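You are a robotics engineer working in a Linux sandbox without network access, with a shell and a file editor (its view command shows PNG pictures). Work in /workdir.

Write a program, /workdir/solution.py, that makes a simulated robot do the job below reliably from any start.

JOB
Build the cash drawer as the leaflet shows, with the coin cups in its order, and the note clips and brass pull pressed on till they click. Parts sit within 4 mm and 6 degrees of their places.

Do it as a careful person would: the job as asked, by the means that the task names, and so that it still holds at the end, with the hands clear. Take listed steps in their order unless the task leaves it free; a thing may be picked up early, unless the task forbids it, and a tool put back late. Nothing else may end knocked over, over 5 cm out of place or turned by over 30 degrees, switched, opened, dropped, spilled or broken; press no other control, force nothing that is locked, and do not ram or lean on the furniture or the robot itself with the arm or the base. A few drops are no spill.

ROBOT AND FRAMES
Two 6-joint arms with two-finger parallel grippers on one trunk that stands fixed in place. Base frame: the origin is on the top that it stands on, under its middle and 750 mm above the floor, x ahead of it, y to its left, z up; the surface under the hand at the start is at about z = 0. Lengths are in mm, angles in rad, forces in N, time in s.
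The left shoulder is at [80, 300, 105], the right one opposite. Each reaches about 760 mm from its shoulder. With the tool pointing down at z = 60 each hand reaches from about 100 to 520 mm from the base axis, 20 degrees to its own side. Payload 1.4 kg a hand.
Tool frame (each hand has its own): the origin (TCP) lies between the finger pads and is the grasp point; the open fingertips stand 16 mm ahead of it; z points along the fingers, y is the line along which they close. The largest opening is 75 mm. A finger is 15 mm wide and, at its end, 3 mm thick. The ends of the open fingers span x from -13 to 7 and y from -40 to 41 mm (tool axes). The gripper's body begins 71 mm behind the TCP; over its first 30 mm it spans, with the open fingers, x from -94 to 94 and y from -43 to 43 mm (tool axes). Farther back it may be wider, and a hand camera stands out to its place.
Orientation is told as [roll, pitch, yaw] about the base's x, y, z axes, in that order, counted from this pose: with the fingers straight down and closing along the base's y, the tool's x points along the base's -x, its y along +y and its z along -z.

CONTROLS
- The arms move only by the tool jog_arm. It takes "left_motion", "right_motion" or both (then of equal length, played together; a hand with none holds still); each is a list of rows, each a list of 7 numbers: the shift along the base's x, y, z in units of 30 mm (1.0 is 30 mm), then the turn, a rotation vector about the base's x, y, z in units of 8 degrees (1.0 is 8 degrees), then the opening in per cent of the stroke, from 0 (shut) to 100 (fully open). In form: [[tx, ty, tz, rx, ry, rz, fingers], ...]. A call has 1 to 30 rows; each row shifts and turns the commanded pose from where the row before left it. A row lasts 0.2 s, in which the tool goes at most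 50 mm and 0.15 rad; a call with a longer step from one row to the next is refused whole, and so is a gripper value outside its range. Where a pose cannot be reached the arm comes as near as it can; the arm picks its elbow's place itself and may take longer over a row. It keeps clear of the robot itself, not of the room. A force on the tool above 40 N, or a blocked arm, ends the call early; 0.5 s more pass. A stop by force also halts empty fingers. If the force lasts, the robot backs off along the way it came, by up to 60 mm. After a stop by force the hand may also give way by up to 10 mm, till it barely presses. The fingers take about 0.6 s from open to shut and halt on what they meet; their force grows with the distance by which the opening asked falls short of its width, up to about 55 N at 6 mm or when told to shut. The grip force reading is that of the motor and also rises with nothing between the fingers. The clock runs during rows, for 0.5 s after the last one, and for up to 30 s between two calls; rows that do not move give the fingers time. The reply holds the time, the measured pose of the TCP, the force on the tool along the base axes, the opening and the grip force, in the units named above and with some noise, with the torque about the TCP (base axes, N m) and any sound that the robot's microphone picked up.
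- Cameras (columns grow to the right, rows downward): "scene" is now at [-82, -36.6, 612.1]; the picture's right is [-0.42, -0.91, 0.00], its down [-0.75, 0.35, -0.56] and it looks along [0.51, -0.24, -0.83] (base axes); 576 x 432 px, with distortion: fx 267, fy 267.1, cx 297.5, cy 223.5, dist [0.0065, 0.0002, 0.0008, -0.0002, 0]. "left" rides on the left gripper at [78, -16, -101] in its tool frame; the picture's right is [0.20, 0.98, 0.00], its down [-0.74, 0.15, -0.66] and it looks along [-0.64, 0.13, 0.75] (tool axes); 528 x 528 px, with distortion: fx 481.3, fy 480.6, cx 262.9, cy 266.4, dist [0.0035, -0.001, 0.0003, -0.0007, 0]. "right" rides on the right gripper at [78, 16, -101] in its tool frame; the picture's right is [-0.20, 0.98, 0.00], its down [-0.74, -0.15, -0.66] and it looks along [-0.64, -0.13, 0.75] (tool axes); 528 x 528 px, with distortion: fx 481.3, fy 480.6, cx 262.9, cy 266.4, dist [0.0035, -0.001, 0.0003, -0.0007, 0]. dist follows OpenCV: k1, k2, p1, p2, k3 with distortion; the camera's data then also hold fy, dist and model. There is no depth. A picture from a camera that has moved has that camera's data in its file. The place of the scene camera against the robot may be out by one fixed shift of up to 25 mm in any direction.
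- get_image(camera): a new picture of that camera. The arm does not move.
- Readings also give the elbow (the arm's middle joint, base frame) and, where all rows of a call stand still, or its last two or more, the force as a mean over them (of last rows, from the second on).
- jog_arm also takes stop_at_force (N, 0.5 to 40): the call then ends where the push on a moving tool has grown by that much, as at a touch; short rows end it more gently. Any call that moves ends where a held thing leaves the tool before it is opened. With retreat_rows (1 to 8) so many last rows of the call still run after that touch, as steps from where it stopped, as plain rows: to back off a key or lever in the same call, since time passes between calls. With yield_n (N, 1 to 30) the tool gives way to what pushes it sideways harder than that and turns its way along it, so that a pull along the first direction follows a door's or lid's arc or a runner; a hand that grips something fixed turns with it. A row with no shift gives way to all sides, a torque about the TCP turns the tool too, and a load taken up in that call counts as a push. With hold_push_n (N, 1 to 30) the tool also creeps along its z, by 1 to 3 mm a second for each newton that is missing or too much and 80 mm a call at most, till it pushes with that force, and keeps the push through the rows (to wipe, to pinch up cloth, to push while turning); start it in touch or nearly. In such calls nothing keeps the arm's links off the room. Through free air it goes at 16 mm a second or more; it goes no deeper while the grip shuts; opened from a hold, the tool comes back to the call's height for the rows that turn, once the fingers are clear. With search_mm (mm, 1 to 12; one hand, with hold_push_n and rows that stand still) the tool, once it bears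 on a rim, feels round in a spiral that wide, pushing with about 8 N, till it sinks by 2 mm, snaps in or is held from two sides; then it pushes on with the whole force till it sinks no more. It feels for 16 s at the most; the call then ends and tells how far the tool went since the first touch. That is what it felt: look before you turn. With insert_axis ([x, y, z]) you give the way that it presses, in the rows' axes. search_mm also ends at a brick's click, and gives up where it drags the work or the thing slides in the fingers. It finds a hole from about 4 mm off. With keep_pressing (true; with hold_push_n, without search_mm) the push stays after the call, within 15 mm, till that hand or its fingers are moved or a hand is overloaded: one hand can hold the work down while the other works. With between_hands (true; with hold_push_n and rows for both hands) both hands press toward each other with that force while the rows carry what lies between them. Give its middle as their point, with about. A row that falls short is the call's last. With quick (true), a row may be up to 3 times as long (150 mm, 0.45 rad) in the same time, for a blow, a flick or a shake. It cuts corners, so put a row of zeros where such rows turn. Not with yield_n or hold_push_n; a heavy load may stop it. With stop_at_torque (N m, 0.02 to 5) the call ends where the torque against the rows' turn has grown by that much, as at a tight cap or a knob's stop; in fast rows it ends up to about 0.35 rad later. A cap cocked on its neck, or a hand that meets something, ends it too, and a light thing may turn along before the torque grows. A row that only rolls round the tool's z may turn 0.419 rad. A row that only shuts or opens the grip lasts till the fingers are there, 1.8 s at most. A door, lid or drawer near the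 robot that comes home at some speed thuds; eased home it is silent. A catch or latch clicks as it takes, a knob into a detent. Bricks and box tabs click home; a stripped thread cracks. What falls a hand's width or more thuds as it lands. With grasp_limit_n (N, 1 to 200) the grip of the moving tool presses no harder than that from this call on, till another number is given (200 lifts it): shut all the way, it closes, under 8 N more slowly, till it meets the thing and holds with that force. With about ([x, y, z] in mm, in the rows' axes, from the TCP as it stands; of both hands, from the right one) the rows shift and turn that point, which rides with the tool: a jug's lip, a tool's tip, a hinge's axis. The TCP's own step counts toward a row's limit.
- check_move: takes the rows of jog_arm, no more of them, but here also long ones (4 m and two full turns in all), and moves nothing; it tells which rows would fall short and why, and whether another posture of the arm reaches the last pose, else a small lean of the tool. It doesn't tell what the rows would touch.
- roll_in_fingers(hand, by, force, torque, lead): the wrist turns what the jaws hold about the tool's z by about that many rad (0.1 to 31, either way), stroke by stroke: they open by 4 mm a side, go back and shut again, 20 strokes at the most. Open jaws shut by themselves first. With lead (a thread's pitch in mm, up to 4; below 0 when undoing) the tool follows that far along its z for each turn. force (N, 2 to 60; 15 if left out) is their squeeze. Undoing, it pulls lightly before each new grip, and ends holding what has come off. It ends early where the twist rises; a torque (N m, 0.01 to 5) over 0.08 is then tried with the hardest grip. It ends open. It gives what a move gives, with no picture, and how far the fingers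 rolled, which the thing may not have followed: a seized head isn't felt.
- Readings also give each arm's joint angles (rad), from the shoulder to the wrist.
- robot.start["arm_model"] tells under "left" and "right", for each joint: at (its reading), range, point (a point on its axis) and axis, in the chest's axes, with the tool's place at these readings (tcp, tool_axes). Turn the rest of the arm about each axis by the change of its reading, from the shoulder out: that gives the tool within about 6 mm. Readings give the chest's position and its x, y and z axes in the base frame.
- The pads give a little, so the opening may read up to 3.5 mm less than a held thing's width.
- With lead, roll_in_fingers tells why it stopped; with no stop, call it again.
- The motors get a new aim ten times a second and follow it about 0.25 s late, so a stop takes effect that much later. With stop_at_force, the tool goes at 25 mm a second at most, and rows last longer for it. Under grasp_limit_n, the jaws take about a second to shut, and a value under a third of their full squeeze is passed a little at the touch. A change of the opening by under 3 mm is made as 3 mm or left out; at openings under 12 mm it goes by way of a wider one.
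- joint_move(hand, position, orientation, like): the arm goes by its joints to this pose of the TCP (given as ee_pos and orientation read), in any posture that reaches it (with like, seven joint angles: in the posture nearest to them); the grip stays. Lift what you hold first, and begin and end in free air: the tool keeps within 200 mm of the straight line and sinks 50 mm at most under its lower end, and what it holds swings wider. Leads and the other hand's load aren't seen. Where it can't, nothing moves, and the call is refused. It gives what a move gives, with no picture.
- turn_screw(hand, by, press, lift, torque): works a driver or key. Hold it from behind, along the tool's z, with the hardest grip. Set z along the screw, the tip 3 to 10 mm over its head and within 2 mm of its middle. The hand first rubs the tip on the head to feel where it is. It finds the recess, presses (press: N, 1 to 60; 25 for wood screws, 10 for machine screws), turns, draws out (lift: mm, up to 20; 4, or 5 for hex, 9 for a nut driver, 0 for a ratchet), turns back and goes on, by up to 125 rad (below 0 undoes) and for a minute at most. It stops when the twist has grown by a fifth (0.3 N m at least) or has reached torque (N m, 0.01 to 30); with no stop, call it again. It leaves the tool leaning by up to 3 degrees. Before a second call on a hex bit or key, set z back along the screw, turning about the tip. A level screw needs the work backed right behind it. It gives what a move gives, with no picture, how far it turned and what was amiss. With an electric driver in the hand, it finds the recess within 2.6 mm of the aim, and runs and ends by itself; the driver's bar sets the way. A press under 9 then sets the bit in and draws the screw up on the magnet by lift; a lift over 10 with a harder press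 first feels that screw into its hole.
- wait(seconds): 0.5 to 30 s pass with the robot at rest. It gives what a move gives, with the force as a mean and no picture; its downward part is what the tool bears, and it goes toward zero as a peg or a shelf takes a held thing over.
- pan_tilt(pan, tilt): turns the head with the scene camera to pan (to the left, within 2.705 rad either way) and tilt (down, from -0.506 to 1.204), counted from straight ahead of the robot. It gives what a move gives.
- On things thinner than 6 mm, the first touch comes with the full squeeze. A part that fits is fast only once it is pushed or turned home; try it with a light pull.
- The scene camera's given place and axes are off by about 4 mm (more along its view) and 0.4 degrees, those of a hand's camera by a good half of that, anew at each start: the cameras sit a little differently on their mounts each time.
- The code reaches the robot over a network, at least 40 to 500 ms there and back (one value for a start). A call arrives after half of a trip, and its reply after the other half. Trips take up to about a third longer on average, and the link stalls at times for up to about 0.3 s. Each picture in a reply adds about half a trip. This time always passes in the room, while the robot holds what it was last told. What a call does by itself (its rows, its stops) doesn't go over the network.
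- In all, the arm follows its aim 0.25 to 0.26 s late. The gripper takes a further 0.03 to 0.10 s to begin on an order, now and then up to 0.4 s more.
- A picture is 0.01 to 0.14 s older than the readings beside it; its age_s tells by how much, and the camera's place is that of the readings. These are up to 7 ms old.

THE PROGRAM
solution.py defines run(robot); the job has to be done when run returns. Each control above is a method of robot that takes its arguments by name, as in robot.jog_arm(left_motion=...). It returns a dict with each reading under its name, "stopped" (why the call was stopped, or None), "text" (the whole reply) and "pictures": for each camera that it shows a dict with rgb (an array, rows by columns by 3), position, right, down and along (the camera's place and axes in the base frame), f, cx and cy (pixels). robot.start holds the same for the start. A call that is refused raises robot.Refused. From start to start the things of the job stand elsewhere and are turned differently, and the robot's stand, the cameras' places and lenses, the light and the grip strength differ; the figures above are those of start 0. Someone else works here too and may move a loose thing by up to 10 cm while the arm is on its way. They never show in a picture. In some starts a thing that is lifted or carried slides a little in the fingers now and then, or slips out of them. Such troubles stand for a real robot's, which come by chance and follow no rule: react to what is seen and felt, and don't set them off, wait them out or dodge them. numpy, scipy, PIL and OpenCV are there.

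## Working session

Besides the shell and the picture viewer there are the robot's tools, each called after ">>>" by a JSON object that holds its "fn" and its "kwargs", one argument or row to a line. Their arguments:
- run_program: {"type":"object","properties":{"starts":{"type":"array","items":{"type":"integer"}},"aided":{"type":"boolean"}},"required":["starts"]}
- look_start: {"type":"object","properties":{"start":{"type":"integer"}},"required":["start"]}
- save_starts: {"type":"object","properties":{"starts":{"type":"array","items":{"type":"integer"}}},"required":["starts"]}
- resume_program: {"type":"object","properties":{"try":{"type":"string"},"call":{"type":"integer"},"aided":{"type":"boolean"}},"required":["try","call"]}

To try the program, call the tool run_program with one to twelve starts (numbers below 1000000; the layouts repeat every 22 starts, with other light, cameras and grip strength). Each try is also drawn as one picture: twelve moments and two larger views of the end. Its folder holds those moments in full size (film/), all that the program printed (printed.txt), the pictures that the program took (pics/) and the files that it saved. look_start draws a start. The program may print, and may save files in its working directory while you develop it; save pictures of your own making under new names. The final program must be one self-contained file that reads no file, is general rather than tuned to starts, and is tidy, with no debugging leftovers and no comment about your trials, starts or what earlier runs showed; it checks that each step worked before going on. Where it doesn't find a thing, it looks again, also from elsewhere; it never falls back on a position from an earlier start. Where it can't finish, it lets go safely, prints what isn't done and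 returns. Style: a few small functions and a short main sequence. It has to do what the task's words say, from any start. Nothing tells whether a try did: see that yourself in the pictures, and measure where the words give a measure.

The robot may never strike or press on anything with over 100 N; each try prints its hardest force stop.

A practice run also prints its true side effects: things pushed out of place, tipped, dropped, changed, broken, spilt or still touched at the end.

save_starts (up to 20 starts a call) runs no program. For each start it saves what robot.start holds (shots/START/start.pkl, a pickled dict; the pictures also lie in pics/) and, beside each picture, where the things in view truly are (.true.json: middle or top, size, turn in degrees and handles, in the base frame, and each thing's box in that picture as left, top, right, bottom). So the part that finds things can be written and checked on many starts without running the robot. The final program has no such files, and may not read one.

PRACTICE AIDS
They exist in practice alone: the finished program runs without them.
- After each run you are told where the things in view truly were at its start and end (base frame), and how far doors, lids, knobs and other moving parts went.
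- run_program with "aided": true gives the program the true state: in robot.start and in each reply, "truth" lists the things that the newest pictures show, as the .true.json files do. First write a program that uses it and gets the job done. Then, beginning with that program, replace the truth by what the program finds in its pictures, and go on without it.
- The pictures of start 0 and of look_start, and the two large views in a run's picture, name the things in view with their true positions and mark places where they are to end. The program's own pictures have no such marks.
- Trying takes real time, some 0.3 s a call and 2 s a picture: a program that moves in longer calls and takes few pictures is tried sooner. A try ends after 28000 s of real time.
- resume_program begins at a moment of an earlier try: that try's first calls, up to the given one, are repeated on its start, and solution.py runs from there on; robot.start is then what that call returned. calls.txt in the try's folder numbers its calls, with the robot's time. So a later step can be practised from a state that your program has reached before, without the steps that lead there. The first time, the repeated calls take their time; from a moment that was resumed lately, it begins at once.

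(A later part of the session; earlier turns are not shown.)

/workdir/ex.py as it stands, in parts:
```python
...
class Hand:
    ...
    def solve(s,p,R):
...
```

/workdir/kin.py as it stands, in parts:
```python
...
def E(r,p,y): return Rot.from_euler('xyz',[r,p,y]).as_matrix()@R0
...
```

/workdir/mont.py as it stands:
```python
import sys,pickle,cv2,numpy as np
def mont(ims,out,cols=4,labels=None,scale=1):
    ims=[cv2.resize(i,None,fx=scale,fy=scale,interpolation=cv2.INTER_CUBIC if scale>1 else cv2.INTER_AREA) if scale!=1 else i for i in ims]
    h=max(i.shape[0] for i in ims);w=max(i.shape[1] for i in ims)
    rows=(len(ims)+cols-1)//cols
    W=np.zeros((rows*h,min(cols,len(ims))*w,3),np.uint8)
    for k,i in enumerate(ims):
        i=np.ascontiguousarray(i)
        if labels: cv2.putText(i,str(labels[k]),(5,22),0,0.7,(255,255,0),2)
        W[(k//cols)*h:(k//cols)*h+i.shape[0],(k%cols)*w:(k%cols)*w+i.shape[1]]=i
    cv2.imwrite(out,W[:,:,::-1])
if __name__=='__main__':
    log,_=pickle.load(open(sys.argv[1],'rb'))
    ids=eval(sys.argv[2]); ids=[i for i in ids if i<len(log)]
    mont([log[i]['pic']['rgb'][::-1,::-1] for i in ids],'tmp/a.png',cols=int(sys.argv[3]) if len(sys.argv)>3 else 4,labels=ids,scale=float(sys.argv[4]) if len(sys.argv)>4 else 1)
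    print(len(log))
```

View /workdir/tmp/a.png

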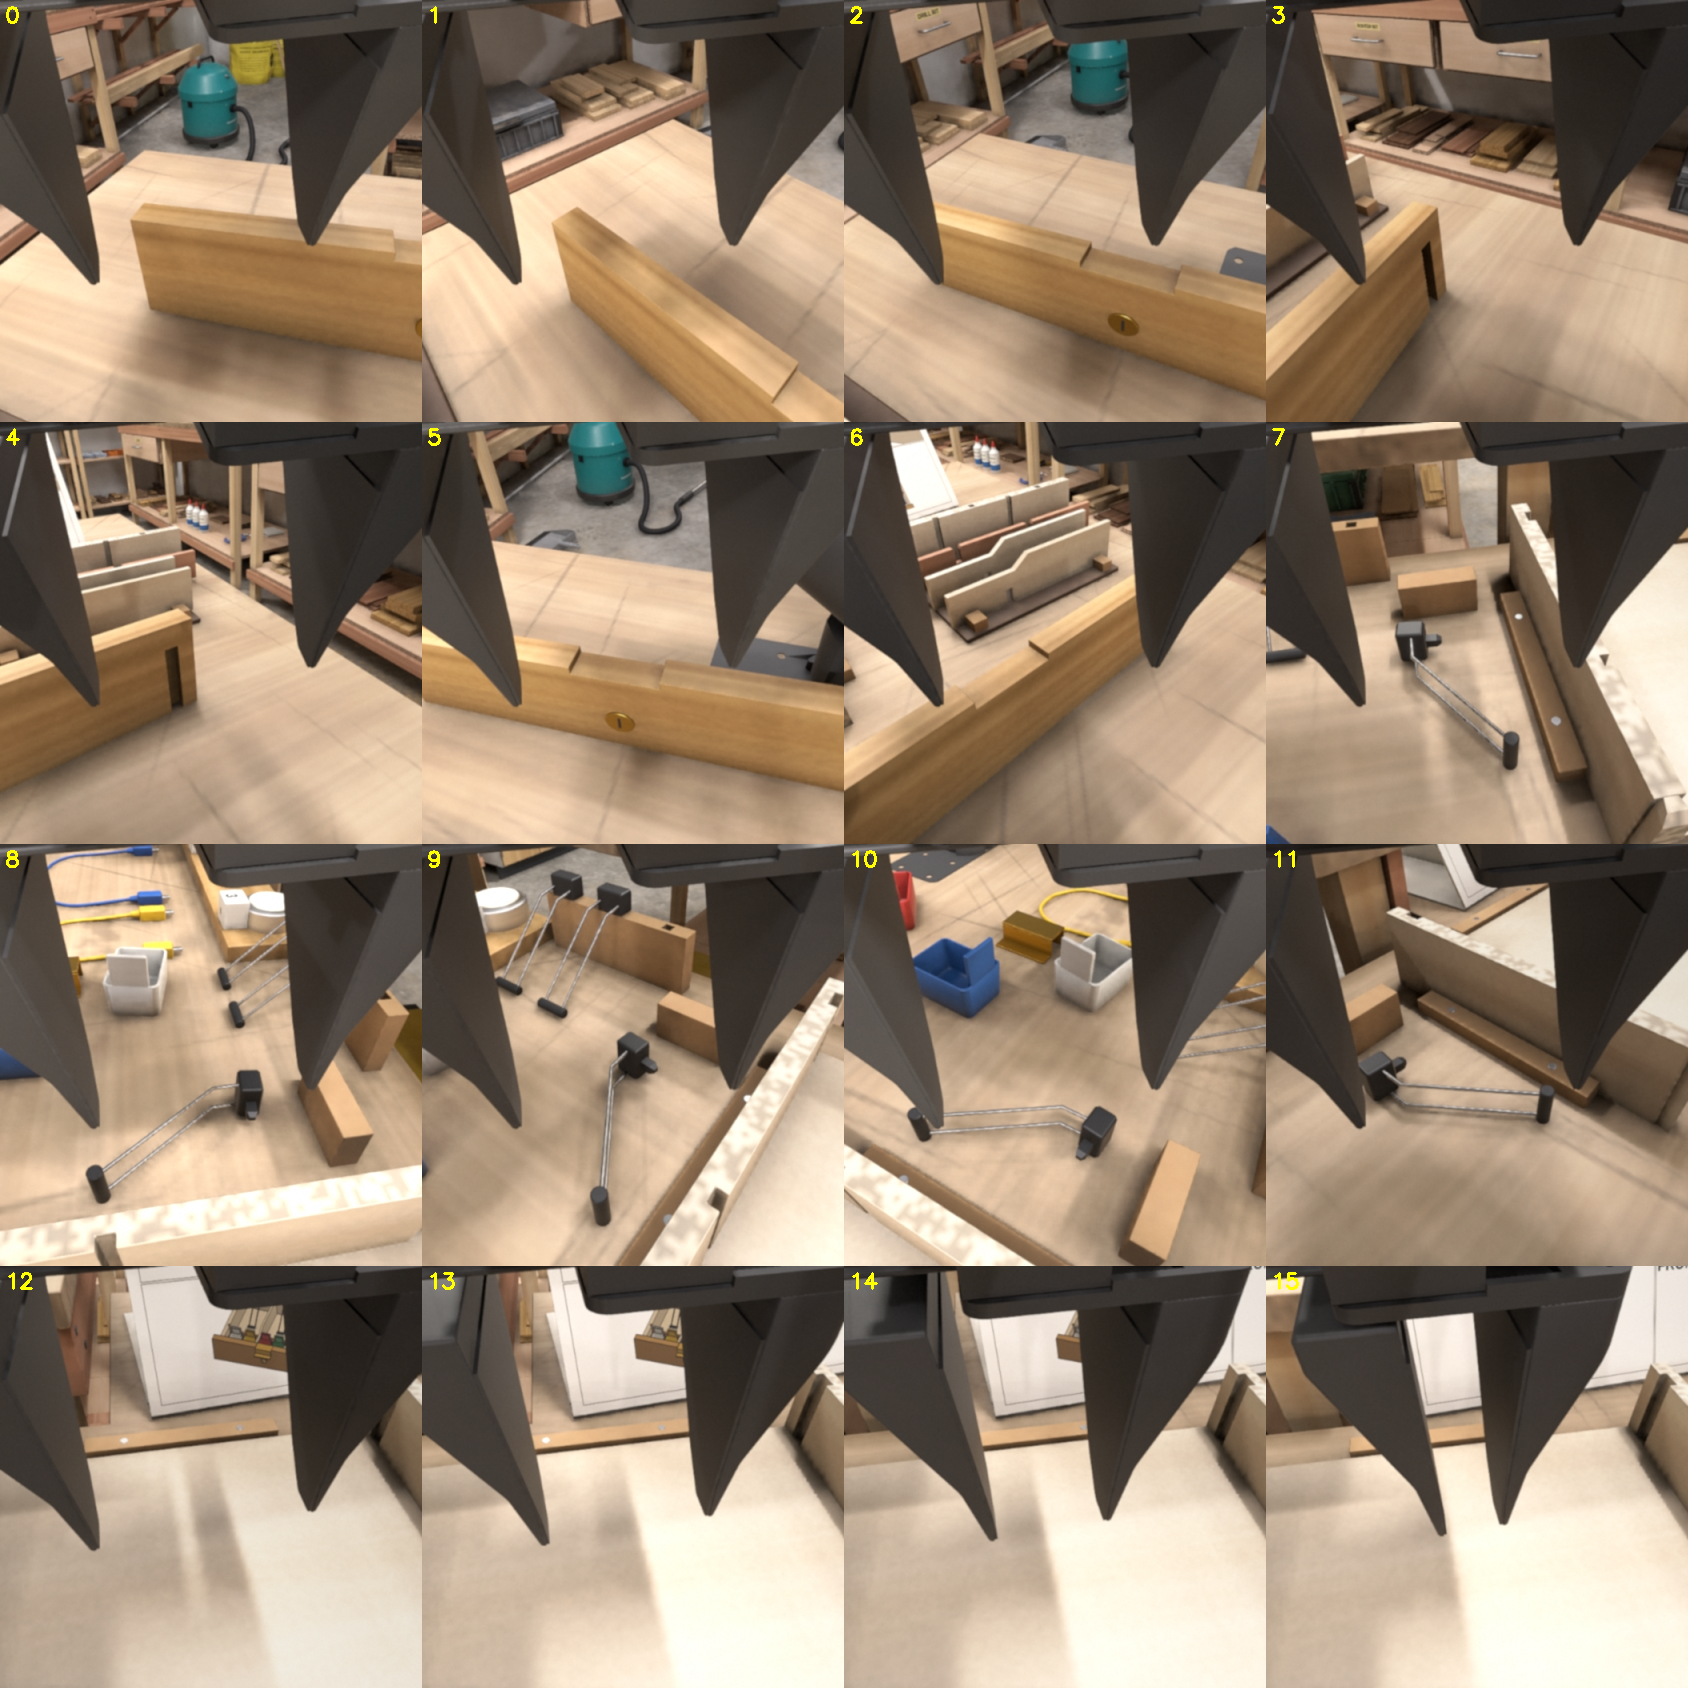

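```bash
cd /workdir; cat > vis.py <<'EOF'
import numpy as np, cv2
from scipy.spatial import ConvexHull
from scipy.spatial.transform import Rotation as Rot

def frame(p=(0,0,0),R=None):
    T=np.eye(4); T[:3,3]=p
    if R is not None: T[:3,:3]=R
    return T
def rot(axis,a):
    v=np.zeros(3); v['xyz'.index(axis)]=a
    return cv2.Rodrigues(v)[0]
def inv(T): return frame(-T[:3,:3].T@T[:3,3],T[:3,:3].T)
def apply(T,P): return np.asarray(P,float)@T[:3,:3].T+T[:3,3]
def twist(x): return frame(x[:3],cv2.Rodrigues(np.array(x[3:],float))[0])
def untwist(T): return np.r_[T[:3,3],Rot.from_matrix(T[:3,:3]).as_rotvec()]
def box(x0,x1,y0,y1,z0,z1): return np.array([[x,y,z] for x in(x0,x1) for y in(y0,y1) for z in(z0,z1)],float)

class Shape:
    def __init__(s,solids,marks=()):
        s.solids=[np.array(v,float) for v in solids]; s.planes=[]; ends=[]; off=0
        for v in s.solids:
            eq=ConvexHull(v).equations
            eq=eq[np.unique(np.round(eq,3)+0.0,axis=0,return_index=True)[1]]
            s.planes.append(eq)
            on=(np.abs(v@eq[:,:3].T+eq[:,3])<1e-2).astype(int)
            ends+=[(i+off,j+off) for i,j in zip(*np.nonzero(np.triu(on@on.T,1)>=2))]
            off+=len(v)
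        s.n_solid_edges=len(ends)
        for m in marks:
            ends+=[(off+i,off+(i+1)%len(m)) for i in range(len(m))]; off+=len(m)
        s.verts=np.vstack(s.solids+[np.array(m,float) for m in marks]); s.ends=np.array(ends)
    def samples(s,step):
        a,b=s.verts[s.ends[:,0]],s.verts[s.ends[:,1]]
        n=np.maximum(1,np.round(np.linalg.norm(b-a,axis=1)/step)).astype(int)
        e=np.repeat(np.arange(len(n)),n)
        t=(np.arange(n.sum())-np.repeat(np.cumsum(n)-n,n)+0.5)/n[e]
        return a[e]+(b-a)[e]*t[:,None],((b-a)/n[:,None])[e]/2,e,t

class Cam:
    def __init__(s,pic):
        s.rgb=pic['rgb']; s.h,s.w=s.rgb.shape[:2]
        s.f=np.array([pic['f'],pic.get('fy',pic['f'])]); s.c=np.array([pic['cx'],pic['cy']])
        K=np.array([[s.f[0],0,s.c[0]],[0,s.f[1],s.c[1]],[0,0,1]])
        m=cv2.initUndistortRectifyMap(K,np.array(pic.get('dist',np.zeros(5)),float),None,K,(s.w,s.h),cv2.CV_32FC1)
        s.rgb=cv2.remap(s.rgb,*m,cv2.INTER_CUBIC,borderMode=cv2.BORDER_REPLICATE)
        u,_,vt=np.linalg.svd(np.array([pic['right'],pic['down'],pic['along']],float).T)
        s.told=frame(pic['position'],u@vt); s.T=s.told.copy()
        g=np.log(s.rgb.astype(np.float32)+20)
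        s.im=g@np.array([[.33,.33,.33],[1,0,-1],[.7,-1.4,.7]],np.float32).T
        s.mask=np.ones((s.h,s.w),np.uint8); s._maps={}
    def pix(s,Pc): return Pc[...,:2]/np.maximum(Pc[...,2:],1)*s.f+s.c
    def project(s,P): return s.pix(apply(inv(s.T),P))
    def rays(s,uv): return np.c_[(np.atleast_2d(uv)-s.c)/s.f,np.ones(len(np.atleast_2d(uv)))]
    def ground(s,uv,z=0):
        d=s.rays(uv)@s.T[:3,:3].T
        return s.T[:3,3]+d*((z-s.T[2,3])/d[:,2:])
    def free(s,uv):
        u,v=np.round(uv).astype(int).T
        ok=(u>2)&(v>2)&(u<s.w-3)&(v<s.h-3)
        return ok&(s.mask[np.clip(v,0,s.h-1),np.clip(u,0,s.w-1)]>0)

def cast(cam,bodies,uv):
    """bodies: (shape, pose in camera frame). Returns depth, normal and body index under each pixel."""
    d=cam.rays(uv); depth=np.full(len(d),1e5); nor=np.zeros((len(d),3)); who=np.full(len(d),-1)
    for k,(sh,T) in enumerate(bodies):
        for v,eq in zip(sh.solids,sh.planes):
            vc=apply(T,v)
            if vc[:,2].max()<5: continue
            if vc[:,2].min()>5:
                px=cam.pix(vc); lo,hi=px.min(0),px.max(0)
                i=np.nonzero((uv[:,0]>=lo[0])&(uv[:,0]<=hi[0])&(uv[:,1]>=lo[1])&(uv[:,1]<=hi[1]))[0]
            else: i=np.arange(len(d))
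            if not len(i): continue
            n=eq[:,:3]@T[:3,:3].T; dn=d[i]@n.T
            t=(n@T[:3,3]-eq[:,3])/np.where(np.abs(dn)<1e-9,1e-9,dn)
            tin=np.where(dn<0,t,-1e9); j=tin.argmax(1); t0=tin.max(1)
            hit=(t0<np.where(dn>=0,t,1e9).min(1))&(t0>0)&(t0<depth[i])
            i=i[hit]; depth[i]=t0[hit]; nor[i]=n[j[hit]]; who[i]=k
    return depth,nor,who

def outline(cam,bodies,which,px=10):
    """Visible edge points of the chosen bodies."""
    out=[]
    for k in which:
        sh,T=bodies[k]
        P,D,e,t=sh.samples(px*np.median(np.linalg.norm(apply(T,sh.verts),axis=1))/cam.f[0])
        Pc=apply(T,P); uv=cam.pix(Pc); tan=cam.pix(apply(T,P+D))-uv; ln=np.linalg.norm(tan,axis=1)
        ok=(Pc[:,2]>20)&cam.free(uv)&(ln>0.8)
        out.append(np.c_[P,Pc,uv,tan,e,t,np.full(len(e),k),e>=sh.n_solid_edges][ok])
    o=np.vstack(out); Pc,uv,tan=o[:,3:6],o[:,6:8],o[:,8:10]
    ln=np.linalg.norm(tan,axis=1); n=tan[:,::-1]*[1,-1]/ln[:,None]; N=len(o)
    offs=np.array([0,-.7,.7,-3,3])
    q=(uv[None]+offs[:,None,None]*n[None]).reshape(-1,2)
    depth,nor,who=cast(cam,bodies,q)
    X=(cam.rays(q)*depth[:,None]).reshape(5,N,3); depth=depth.reshape(5,N); nor=nor.reshape(5,N,3); who=who.reshape(5,N)
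    def differ(a,b):
        return (who[a]!=who[b])|((who[a]>=0)&(((nor[a]*nor[b]).sum(1)<0.85)|(np.abs(((X[a]-X[b])*nor[a]).sum(1))>1.2)))
    mark=o[:,13]>0
    ok=(depth[0]>Pc[:,2]-0.5)&(differ(1,2)|mark)&((who[1]==o[:,12])|(who[2]==o[:,12]))
    w=np.minimum(1,ln/(px/2))*np.where(differ(1,3)|differ(2,4),0.3,1)
    key=np.round(np.c_[uv/2,np.abs(n[:,0])*3]).astype(int)
    first=np.zeros(N,bool); idx=np.nonzero(ok)[0]; first[idx[np.unique(key[idx],axis=0,return_index=True)[1]]]=True
    ok&=first
    return dict(P=o[ok,:3],Pc=Pc[ok],uv=uv[ok],tan=tan[ok],n=n[ok],w=w[ok],e=o[ok,10].astype(int),t=o[ok,11],body=o[ok,12].astype(int),who=who[1:3,ok].T,nor=nor[1:3,ok].transpose(1,0,2))

def profiles(cam,o,reach,step=0.5):
    """Edge strength along the normal of each point."""
    s=np.arange(-reach-1,reach+1.01,step); a=np.linspace(-.8,.8,5)
    q=(o['uv'][:,None,None]+s[None,:,None,None]*o['n'][:,None,None]+a[None,None,:,None]*o['tan'][:,None,None]).astype(np.float32)
    N=len(q); q=q.reshape(N,-1,2)
    v=cv2.remap(cam.im,q,None,cv2.INTER_LINEAR,borderMode=cv2.BORDER_REPLICATE).reshape(N,len(s),5,3).mean(2)
    m=cv2.remap(cam.mask,q,None,cv2.INTER_NEAREST).reshape(N,len(s),5).min(2)
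    k=int(round(1/step))
    g=np.linalg.norm(v[:,2*k:]-v[:,:-2*k],axis=2)*m[:,k:-k]
    return s[k:-k],g

def peaks(s,g,top=4):
    a,b,c=g[:,:-2],g[:,1:-1],g[:,2:]
    h=np.where((b>a)&(b>=c)&(a>0)&(c>0),b,0)
    x=s[1:-1]+(s[1]-s[0])*0.5*(a-c)/np.minimum(a-2*b+c,-1e-9)
    i=np.argsort(-h,axis=1)[:,:top]
    h=np.take_along_axis(h,i,1)
    return np.where(h>0,np.take_along_axis(x,i,1),0),h

def pixel_jac(cam,Pc,n):
    """d(offset along n)/d(point in camera frame)"""
    nf=n*cam.f/Pc[:,2:]
    return np.c_[nf,-(nf*Pc[:,:2]).sum(1)/Pc[:,2]]
def twist_jac(g,P): return np.c_[g,np.cross(P,g)]

def draw(cam,o,scale=1,flip=True):
    im=cv2.resize(cam.rgb,None,fx=scale,fy=scale,interpolation=cv2.INTER_CUBIC)
    im[cv2.resize(cam.mask,None,fx=scale,fy=scale,interpolation=cv2.INTER_NEAREST)==0]//=2
    for uv,t,w in zip(o['uv'],o['tan'],o['w']):
        a,b=[tuple(np.round(((uv+k*t*.6+.5)*scale-.5)*16).astype(int)) for k in(-1,1)]
        cv2.line(im,a,b,(0,255,0) if w>.5 else (0,160,255),1,cv2.LINE_AA,4)
    return im[::-1,::-1] if flip else im
EOF
python3 - <<'EOF'
import pickle,cv2,numpy as np
from vis import *
from kin import E
from mont import mont
log,st=pickle.load(open('runs/006_start1/log.pkl','rb'))
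ims=[]
for i in range(12,17):
    l=log[i];print(l['tag'],l['r']['right_grip_width'],l['r']['right_finger_force'])
    im=l['pic']['rgb'].copy()
    im=(255*(im/255.)**0.55).astype(np.uint8)
    for k in range(0,528,50):
        cv2.line(im,(k,0),(k,6),(255,0,0));cv2.line(im,(0,k),(6,k),(255,0,0));cv2.putText(im,str(k),(k+2,16),0,0.35,(255,0,0));cv2.putText(im,str(k),(8,k+4),0,0.35,(255,0,0))
    ims.append(im)
mont([ims[0],ims[2],ims[4]],'tmp/a.png',cols=3,scale=1.2)
for l in log[:34:4]:
    r=l['r'];T=frame(r['right_ee_pos'],E(*r['right_orientation']));c=Cam(l['pic'])
    print(np.round(untwist(inv(T)@c.told),3),l['pic']['age_s'])
EOF
```

```text
g100 75.1 0.1
g75 55.9 0.0
g50 38.1 0.1
g25 18.9 0.2
g0 0.0 44.1
[  77.024   16.13  -101.106   -0.514   -0.634    1.692] 0.015
[  78.74    16.012 -101.42    -0.514   -0.635    1.691] 0.046
[  78.296   17.615 -101.343   -0.513   -0.633    1.69 ] 0.032
[  79.441   16.14  -101.155   -0.515   -0.633    1.691] 0.019
[  79.205   15.896 -101.255   -0.515   -0.633    1.69 ] 0.025
[  79.153   16.7   -101.249   -0.514   -0.633    1.69 ] 0.038
[  79.343   16.644 -101.117   -0.514   -0.634    1.691] 0.026
[  78.085   15.044 -101.291   -0.515   -0.633    1.691] 0.04
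[  78.627   17.031 -101.354   -0.513   -0.633    1.69 ] 0.034
```

View /workdir/tmp/a.png

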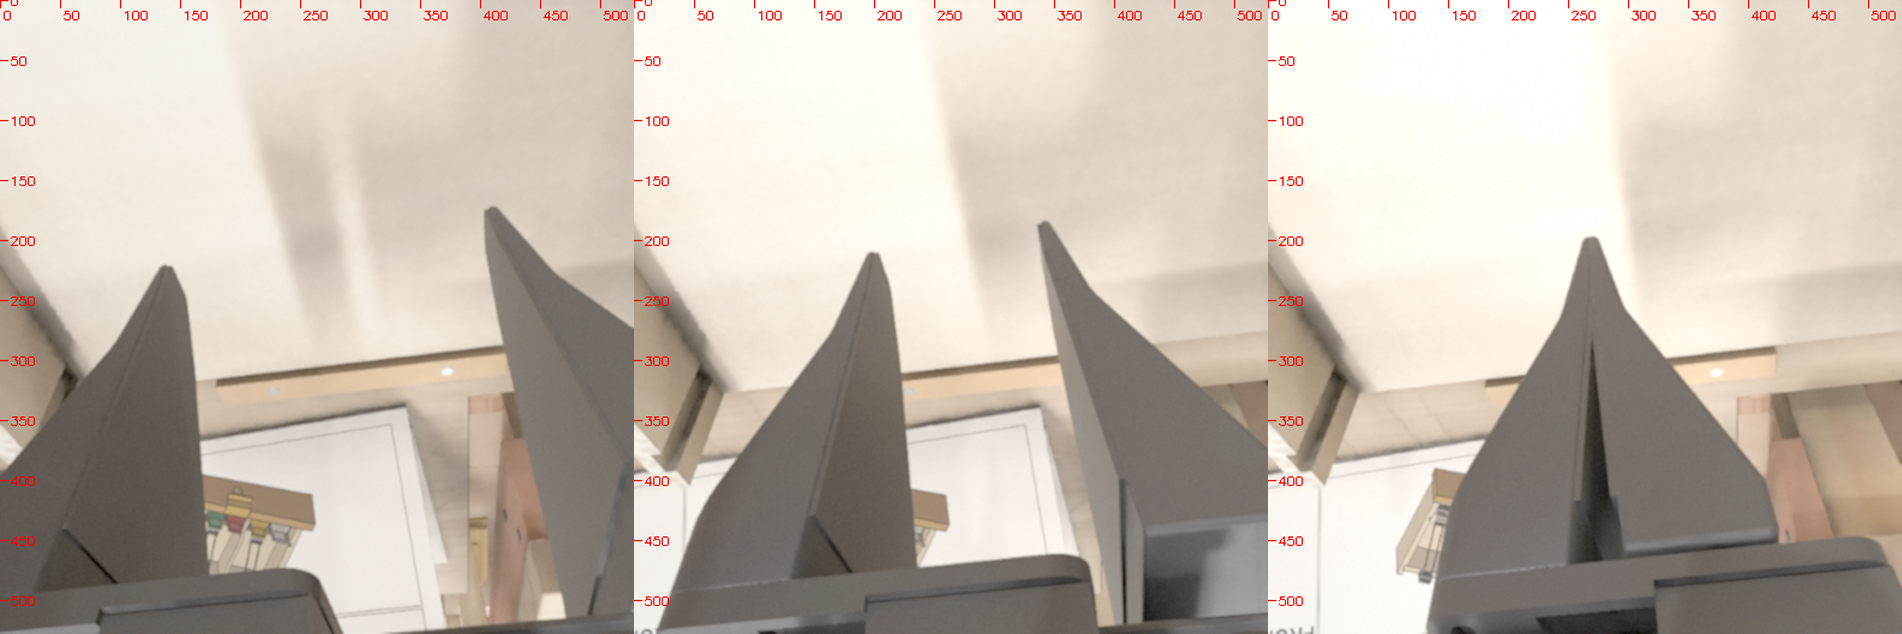

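```bash
cd /workdir; cat > t1.py <<'EOF'
import pickle,cv2,numpy as np
from vis import *
from kin import E
np.set_printoptions(precision=2,suppress=True,linewidth=150)
log,st=pickle.load(open('runs/006_start1/log.pkl','rb'))
l=log[12];r=l['r'];c=Cam(l['pic']);M=inv(frame(r['right_ee_pos'],E(*r['right_orientation'])))@c.told
M[:3,3]=[78.2,16.2,-101.3]; print(M)
def tri(obs,sg):
    A=[];b=[]
    for g,uv in obs:
        d=M[:3,:3]@c.rays([uv])[0];d/=np.linalg.norm(d);o=M[:3,3]-[0,sg*g/2,0]
        P=np.eye(3)-np.outer(d,d);A.append(P);b.append(P@o)
    x,res,*_=np.linalg.lstsq(np.vstack(A),np.hstack(b),rcond=None);return x,np.sqrt(res)
print('L tip',tri([(75,(138,221)),(38,(198,210)),(0,(265,198))],-1))
print('L kink',tri([(75,(97,288)),(38,(166,276)),(0,(243,267))],-1))
print('L ikink',tri([(75,(154,247)),(38,(212,236))],-1))
print('L obase',tri([(38,(62,413)),(0,(157,406))],-1))
print('L ibase near',tri([(75,(54,442)),(38,(147,429)),(0,(255,415))],-1))
print('R tip',tri([(75,(409,172)),(38,(342,184)),(0,(273,197))],1))
print('R kink',tri([(75,(462,226)),(38,(380,240)),(0,(296,255))],1))
print('R ibase',tri([(75,(518,385)),(38,(406,399)),(0,(288,413))],1))
def onplane(uv,y):
    d=M[:3,:3]@c.rays([uv])[0];return M[:3,3]+d*(y-M[1,3])/d[1]
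print([onplane(u,-37.5) for u in [(141,221),(154,247),(174,477),(54,442)]])
EOF
python3 t1.py
```

```text
[[  -0.2    -0.74   -0.64   78.2 ]
 [   0.98   -0.15   -0.13   16.2 ]
 [   0.     -0.66    0.75 -101.3 ]
 [   0.      0.      0.      1.  ]]
L tip (array([ 5.94,  1.61, 12.16]), array([0.36]))
L kink (array([  5.15,  -4.05, -14.1 ]), array([0.59]))
L ikink (array([-5.31,  2.16, 13.92]), array([0.27]))
L obase (array([  6.36, -18.74, -51.03]), array([0.58]))
L ibase near (array([  6.42,  -0.27, -56.13]), array([0.67]))
R tip (array([ 5.25,  3.98, 13.49]), array([0.38]))
R kink (array([  6.72,   9.25, -14.81]), array([0.54]))
R ibase (array([  6.07,   5.78, -55.74]), array([0.68]))
[array([  1.97, -37.5 ,  17.91]), array([ -8.97, -37.5 ,  18.63]), array([-52.27, -37.5 , -35.85]), array([  6.25, -37.5 , -56.45])]
```

```bash
cd /workdir; cat >> vis.py <<'EOF'

BINS=12
def edge_maps(cam,blur):
    """Edge strength by direction, spread by `blur` pixels, zero on average and zero where masked."""
    if 'raw' not in cam._maps:
        im=cv2.GaussianBlur(cam.im,(0,0),0.8)
        gx,gy=cv2.Sobel(im,-1,1,0,ksize=1),cv2.Sobel(im,-1,0,1,ksize=1)
        raw=[]
        for k in range(BINS):
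            c,s=np.cos(k*np.pi/BINS),np.sin(k*np.pi/BINS)
            y,x=np.mgrid[-5:6,-5:6]
            ker=np.exp(-((x*c+y*s)/0.6)**2/2-((y*c-x*s)/3)**2/2).astype(np.float32)
            raw.append(np.sqrt(cv2.transform(cv2.filter2D(gx*float(c)+gy*float(s),-1,ker/ker.sum())**2,np.ones((1,3),np.float32))))
        raw=np.array(raw); top=raw.max(0)
        raw=raw**2/(raw**2+0.07**2)*(raw/(top+1e-6))**6*cam.mask
        cam._maps['raw']=raw.astype(np.float32)
    if blur not in cam._maps:
        out=np.zeros((BINS,cam.h+2,cam.w+2),np.float32); m=cam.mask.astype(np.float32)
        for k,r in enumerate(cam._maps['raw']):
            if blur>=2: r=cv2.dilate(r,np.ones((blur//2*2+1,)*2,np.uint8))
            if blur: r=cv2.GaussianBlur(r,(0,0),blur*0.6)
            size=(20+6*blur,)*2
            out[k,1:-1,1:-1]=(r-0.7*cv2.blur(r*m,size)/(cv2.blur(m,size)+1e-3))*m
        cam._maps[blur]=out
    return cam._maps[blur]

def score_poses(cam,Ts,P,D,w,blur):
    """Edge score of points P with directions D under each camera-frame pose in Ts."""
    maps=edge_maps(cam,blur); Ts=Ts.astype(np.float32); out=[]
    Ph=np.r_[np.c_[P,np.ones(len(P))],np.c_[P+D,np.ones(len(P))]].astype(np.float32).T
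    for i in range(0,len(Ts),500):
        X=Ts[i:i+500,:3]@Ph; z=np.maximum(X[:,2],1)
        u=X[:,0]/z*np.float32(cam.f[0])+np.float32(cam.c[0]); v=X[:,1]/z*np.float32(cam.f[1])+np.float32(cam.c[1]); N=len(P)
        k=np.rint(np.arctan2(u[:,N:]-u[:,:N],v[:,:N]-v[:,N:])*np.float32(BINS/np.pi)).astype(int)%BINS
        out.append(maps[k,np.clip(v[:,:N]+1.5,0,cam.h+1).astype(int),np.clip(u[:,:N]+1.5,0,cam.w+1).astype(int)]@w)
    return np.concatenate(out)

def twists(X):
    T=np.tile(np.eye(4),(len(X),1,1)); T[:,:3,3]=X[:,:3]; T[:,:3,:3]=Rot.from_rotvec(X[:,3:]).as_matrix(); return T

def anneal(score,dim,blurs,first=4000,keep=40,kids=25,seed=0):
    """Maximise score(unit normal samples, blur), coarse to fine."""
    rng=np.random.default_rng(seed); X=rng.normal(size=(first,dim)); X[0]=0; step=0.35
    for b in blurs:
        X=X[np.argsort(-score(X,b))[:keep]]
        X=np.r_[X,(X[:,None]+rng.normal(size=(len(X),kids,dim))*step*rng.uniform(.2,1.3,(len(X),kids,1))).reshape(-1,dim)]
        step*=0.72
    s=score(X,blurs[-1]); return X[s.argmax()],s.max()

def finger(side,g):
    def ring(z,x0,x1,t0,t1): return [[x,side*(g/2+t),z] for x in(x0,x1) for t in(t0,t1)]
    return [ring(13,-5.3,5.6,0,1.6)+ring(-14.5,-26,6,0,6.6),ring(-14.5,-26,6,0,6.6)+ring(-51,-55,6.3,2,21.5),ring(-51,-55,6.3,2,21.5)+ring(-64,-65,6.3,2,24)]
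def gripper(g): return Shape(finger(1,g)+finger(-1,g)+[box(-94,14,-70,70,-75,-58)])
def hand_mask(cam,M,g,grow=5):
    m=np.ones((cam.h,cam.w),np.uint8)
    for v in gripper(g).solids:
        Pc=apply(inv(M),v); Pc[:,2]=np.maximum(Pc[:,2],10)
        cv2.fillConvexPoly(m,cv2.convexHull(np.round(cam.pix(Pc)).astype(np.int32)),0)
    return cv2.erode(m,np.ones((2*grow+1,)*2,np.uint8))
EOF
cat > geo.py <<'EOF'
from vis import *
G=dict(W=147,Wi=135,H=60,F=6,xf=-102.5,xb=111.5,g0=86.3,g1=99.7,gd=139.8,r0=-45,r1=-37.5,rd=139.8,
       tn=3.2,tw=5.5,tH=58,tH2=54,tx=-107,tc=141,
       cl=70,cw=14,ch=6,cg=1,sl=70,sw=14,sh=12,
       bg=46,bgw=3.7,bgd=2,bh=92,bhw=3.3,
       rn=46,rnw=3.5,rnz=3,
       dlow=9,dk0=-30,dk1=-10,dn=-35,dnw=3.5,dnz=-5,
       fn=26,fnz=31,fs=141,fsw=4,fsz=20,
       kx0=250,kx1=460,ky=95,cy=77,cyw=7,cz=18)
def prism(poly,y0,y1): return [[x,y,z] for x,z in poly for y in(y0,y1)]
def mirror(solids): return solids+[np.array(s)*[1,-1,1] for s in solids]
def case(G=G):
    g=type('G',(),G)
    side=[box(g.xf,g.xb,g.gd,g.W,0,g.H),box(g.xf,g.r0,g.Wi,g.gd,0,g.H),box(g.r1,g.g0,g.Wi,g.gd,0,g.H),box(g.g1,g.xb,g.Wi,g.gd,0,g.H),
          [[g.xf,g.tc+s*g.tn,z] for s in(1,-1) for z in(0,g.tH2)]+[[-111.5,g.tc+s*g.tw,z] for s in(1,-1) for z in(0,g.tH2)],
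          box(-g.sl,g.sl,g.W+g.cg,g.W+g.cg+g.sw,0,g.sh)]
    return Shape([box(g.xf,g.xb,-g.gd,g.gd,0,g.F),box(g.xb+g.cg,g.xb+g.cg+g.cw,-g.cl,g.cl,0,g.ch),box(g.xf-g.cg-g.cw,g.xf-g.cg,-g.cl,g.cl,0,g.ch)]+mirror(side))
def back(G=G):
    g=type('G',(),G)
    return Shape([box(-g.bgd,6,-139,139,-26,26),box(-6,-g.bgd,-g.bg+g.bgw,g.bg-g.bgw,-26,26)]+mirror([box(-6,-g.bgd,g.bg+g.bgw,139,-26,26)]),
                 [[[a*g.bhw,y+b*g.bhw,26] for a,b in((1,1),(1,-1),(-1,-1),(-1,1))] for y in(-g.bh,0,g.bh)])
def rail(G=G):
    g=type('G',(),G)
    return Shape([box(-3,3,-139,139,-17,g.rnz),box(-3,3,-g.rn+g.rnw,g.rn-g.rnw,g.rnz,17)]+mirror([box(-3,3,g.rn+g.rnw,139,g.rnz,17)]))
def divider(G=G):
    g=type('G',(),G)
    return Shape([prism([(-96.5,-23),(g.dn-g.dnw,-23),(g.dn-g.dnw,g.dnz),(-96.5,g.dnz)],-3,3),prism([(96.5,-23),(g.dn+g.dnw,-23),(g.dn+g.dnw,g.dnz),(96.5,g.dnz)],-3,3),
                  prism([(-96.5,g.dnz),(96.5,g.dnz),(96.5,g.dlow),(-96.5,g.dlow)],-3,3),prism([(g.dk0,g.dlow),(96.5,g.dlow),(96.5,23),(g.dk1,23)],-3,3)])
def front(G=G):
    g=type('G',(),G)
    return Shape([box(-9,9,-158,158,-35,g.fnz)]+mirror([box(-9,9,g.fn,158,g.fnz,35)]),
                 [[[9,y+b*g.fsw,z] for z,b in((-35,1),(-35,-1),(g.fsz,-1),(g.fsz,1))] for y in(-g.fs,g.fs)])
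def rack(G=G):
    g=type('G',(),G)
    return Shape([box(g.kx0,g.kx1,-g.ky,g.ky,0,6)]+mirror([box(g.kx0+4,g.kx1-4,g.cy-g.cyw,g.cy+g.cyw,6,g.cz)]))
def world(cx,cy,G=G,fr=None):
    ry=cy-345;dx=cx-339;Q=rot('z',-np.pi/2)
    return [(case(G),frame([cx,cy,0])),(back(G),frame([388+dx,ry,32])),(rail(G),frame([346+dx,ry,23])),(divider(G),frame([308+dx,ry,29],Q)),(divider(G),frame([270+dx,ry,29],Q)),
            (front(G),frame([440+dx,ry,41]) if fr is None else fr),(rack(G),frame([dx,ry,0]))]
MOUNT={}
def load(l):
    from kin import E
    c=Cam(l['pic']);h=l['h'];r=l['r']
    c.tool=frame(r[h+'_ee_pos'],E(*r[h+'_orientation']))
    c.M=inv(c.tool)@c.told; c.M[:3,3]=[78.2,16.2 if h=='right' else -16.2,-101.3]
    c.tool=c.told@inv(c.M); c.g=r[h+'_grip_width']; c.hand=h; c.q=l['q']
    c.mask=hand_mask(c,c.M,c.g,12)
    return c
def wide(cam,T):
    import copy
    v=copy.copy(cam); v.w+=120;v.h+=120;v.c=cam.c+60;v.mask=np.ones((v.h,v.w),np.uint8);v.T=T;return v
def search_cam(c,W,sig=(4,4,4,.045,.045,.045),which=None):
    v=wide(c,c.T);B=[(s,inv(c.T)@T) for s,T in W]
    o=outline(v,B,which or range(len(W)),px=16)
    D=np.array([np.diff(W[b][0].verts[W[b][0].ends[e]],axis=0)[0]@B[b][1][:3,:3].T for b,e in zip(o['body'],o['e'])]);D/=np.linalg.norm(D,axis=1)[:,None]
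    piv=frame(apply(inv(c.M),[-20,0,-40]));sig=np.array(sig)
    def sc(X,b): return score_poses(c,piv@twists(X*sig)@inv(piv),o['Pc'],D,o['w'],b)-0.25*(X**2).sum(1)
    x,s=anneal(sc,6,[10,10,6,6,4,4,2,2,1,1])
    c.T=c.T@inv(piv@twist(x*sig)@inv(piv)); return s/o['w'].sum(),x
def soft(x,h,pred,sig):
    """Expected offset and weight from candidate edges."""
    p=h**2/(h**2+.06**2)*np.minimum(h/(h.max(1,keepdims=True)+1e-9),1)**.5*np.exp(-.5*((x-pred[:,None])/sig)**2)
    t=p.sum(1); return (p*x).sum(1)/(t+1e-9),t/(t+.15)
def fit_cam(c,W,which=None,sched=((8,3),(5,1.5),(3,.8))):
    for reach,sig in sched:
        B=[(s,inv(c.T)@T) for s,T in W]; o=outline(c,B,which or range(len(W)))
        x,h=peaks(*profiles(c,o,reach)); J=twist_jac(pixel_jac(c,o['Pc'],o['n']),o['Pc']); d=np.zeros(6)
        for it in range(8):
            y,w=soft(x,h,J@d,sig*(1.5-it/14)); w=w*o['w']
            d=np.linalg.solve(J.T@(J*w[:,None])+np.diag([.02]*3+[400]*3)*sig**2,J.T@(w*y))
        c.T=c.T@inv(twist(d))
    return o,w.sum()/o['w'].sum(),np.sqrt((w*(y-J@d)**2).sum()/w.sum())
EOF
cat > t2.py <<'EOF'
import pickle,time
from geo import *
from mont import mont
np.set_printoptions(precision=2,suppress=True,linewidth=150)
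log,st=pickle.load(open('runs/005_start3/log.pkl','rb'))
W=world(339,-15);ims=[];Ts={}
for i in range(17):
    t=time.time();c=load(log[i]);s,x=search_cam(c,W);t1=time.time();o,f,r=fit_cam(c,W)
    d=untwist(inv(c.tool)@c.T@inv(c.M));print(i,'%.2f %.2f %.2f'%(s,f,r),d[:3],np.degrees(d[3:]),'%.1f %.1f'%(t1-t,time.time()-t1))
    ims.append(draw(c,o));Ts[i]=c.T
pickle.dump(Ts,open('tmp/T5.pkl','wb'))
mont([ims[i] for i in (0,3,4,6,7,9,10,11,13,14,15,16)],'tmp/a.png',scale=.9)
EOF
python3 t2.py
```

```text
0 0.35 0.80 0.42 [ 1.02 -6.38 -4.97] [ 1.38 -7.01  1.1 ] 0.5 0.0
1 0.37 0.80 0.47 [ 0.59  1.14 -5.18] [-0.56 -7.15  1.48] 0.4 0.0
2 0.28 0.80 0.41 [  2.96 -11.08  -4.97] [ 2.86 -6.51  1.06] 0.3 0.0
3 0.32 0.70 0.54 [  1.86 -10.49  -5.33] [ 1.54 -7.13  0.73] 0.4 0.1
4 0.28 0.70 0.72 [ 1.81  0.02 -4.43] [-0.45 -7.51  1.02] 0.4 0.1
5 0.23 0.79 0.35 [  4.57 -14.24  -5.2 ] [ 3.17 -6.04  0.8 ] 0.4 0.0
6 0.34 0.75 0.47 [-4.45  1.3  -5.41] [-7.39 -0.11  1.1 ] 0.5 0.1
7 0.31 0.76 0.53 [ 1.93  3.76 -3.98] [ 7.22 -0.96  1.72] 0.5 0.0
8 0.25 0.74 0.65 [ 3.59  3.72 -5.99] [-6.2  -4.34  2.6 ] 0.4 0.1
9 0.24 0.74 0.59 [19.2  -7.7  -7.57] [ 7.02 -0.85 -0.62] 0.5 0.1
10 0.18 0.74 0.60 [11.79  4.43 -4.69] [-6.37  0.6   1.93] 0.5 0.0
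11 0.14 0.71 0.58 [10.14  2.   -7.26] [-6.98  0.7   1.96] 0.5 0.0
12 0.14 0.67 0.70 [12.27  3.88 -5.48] [-6.07  0.96  2.35] 0.5 0.0
13 0.07 0.67 0.61 [17.62  1.79 -8.1 ] [-6.    2.41  2.22] 0.5 0.0
14 0.11 0.56 0.67 [-12.12   0.8   12.61] [-6.63 -2.03 -0.76] 0.3 0.0
15 0.08 0.52 0.75 [1.66 3.62 3.36] [-7.11 -5.13 -0.55] 0.4 0.0
16 0.14 0.68 0.64 [-9.23 13.09  4.36] [-6.79 -6.46  1.01] 0.3 0.0
```

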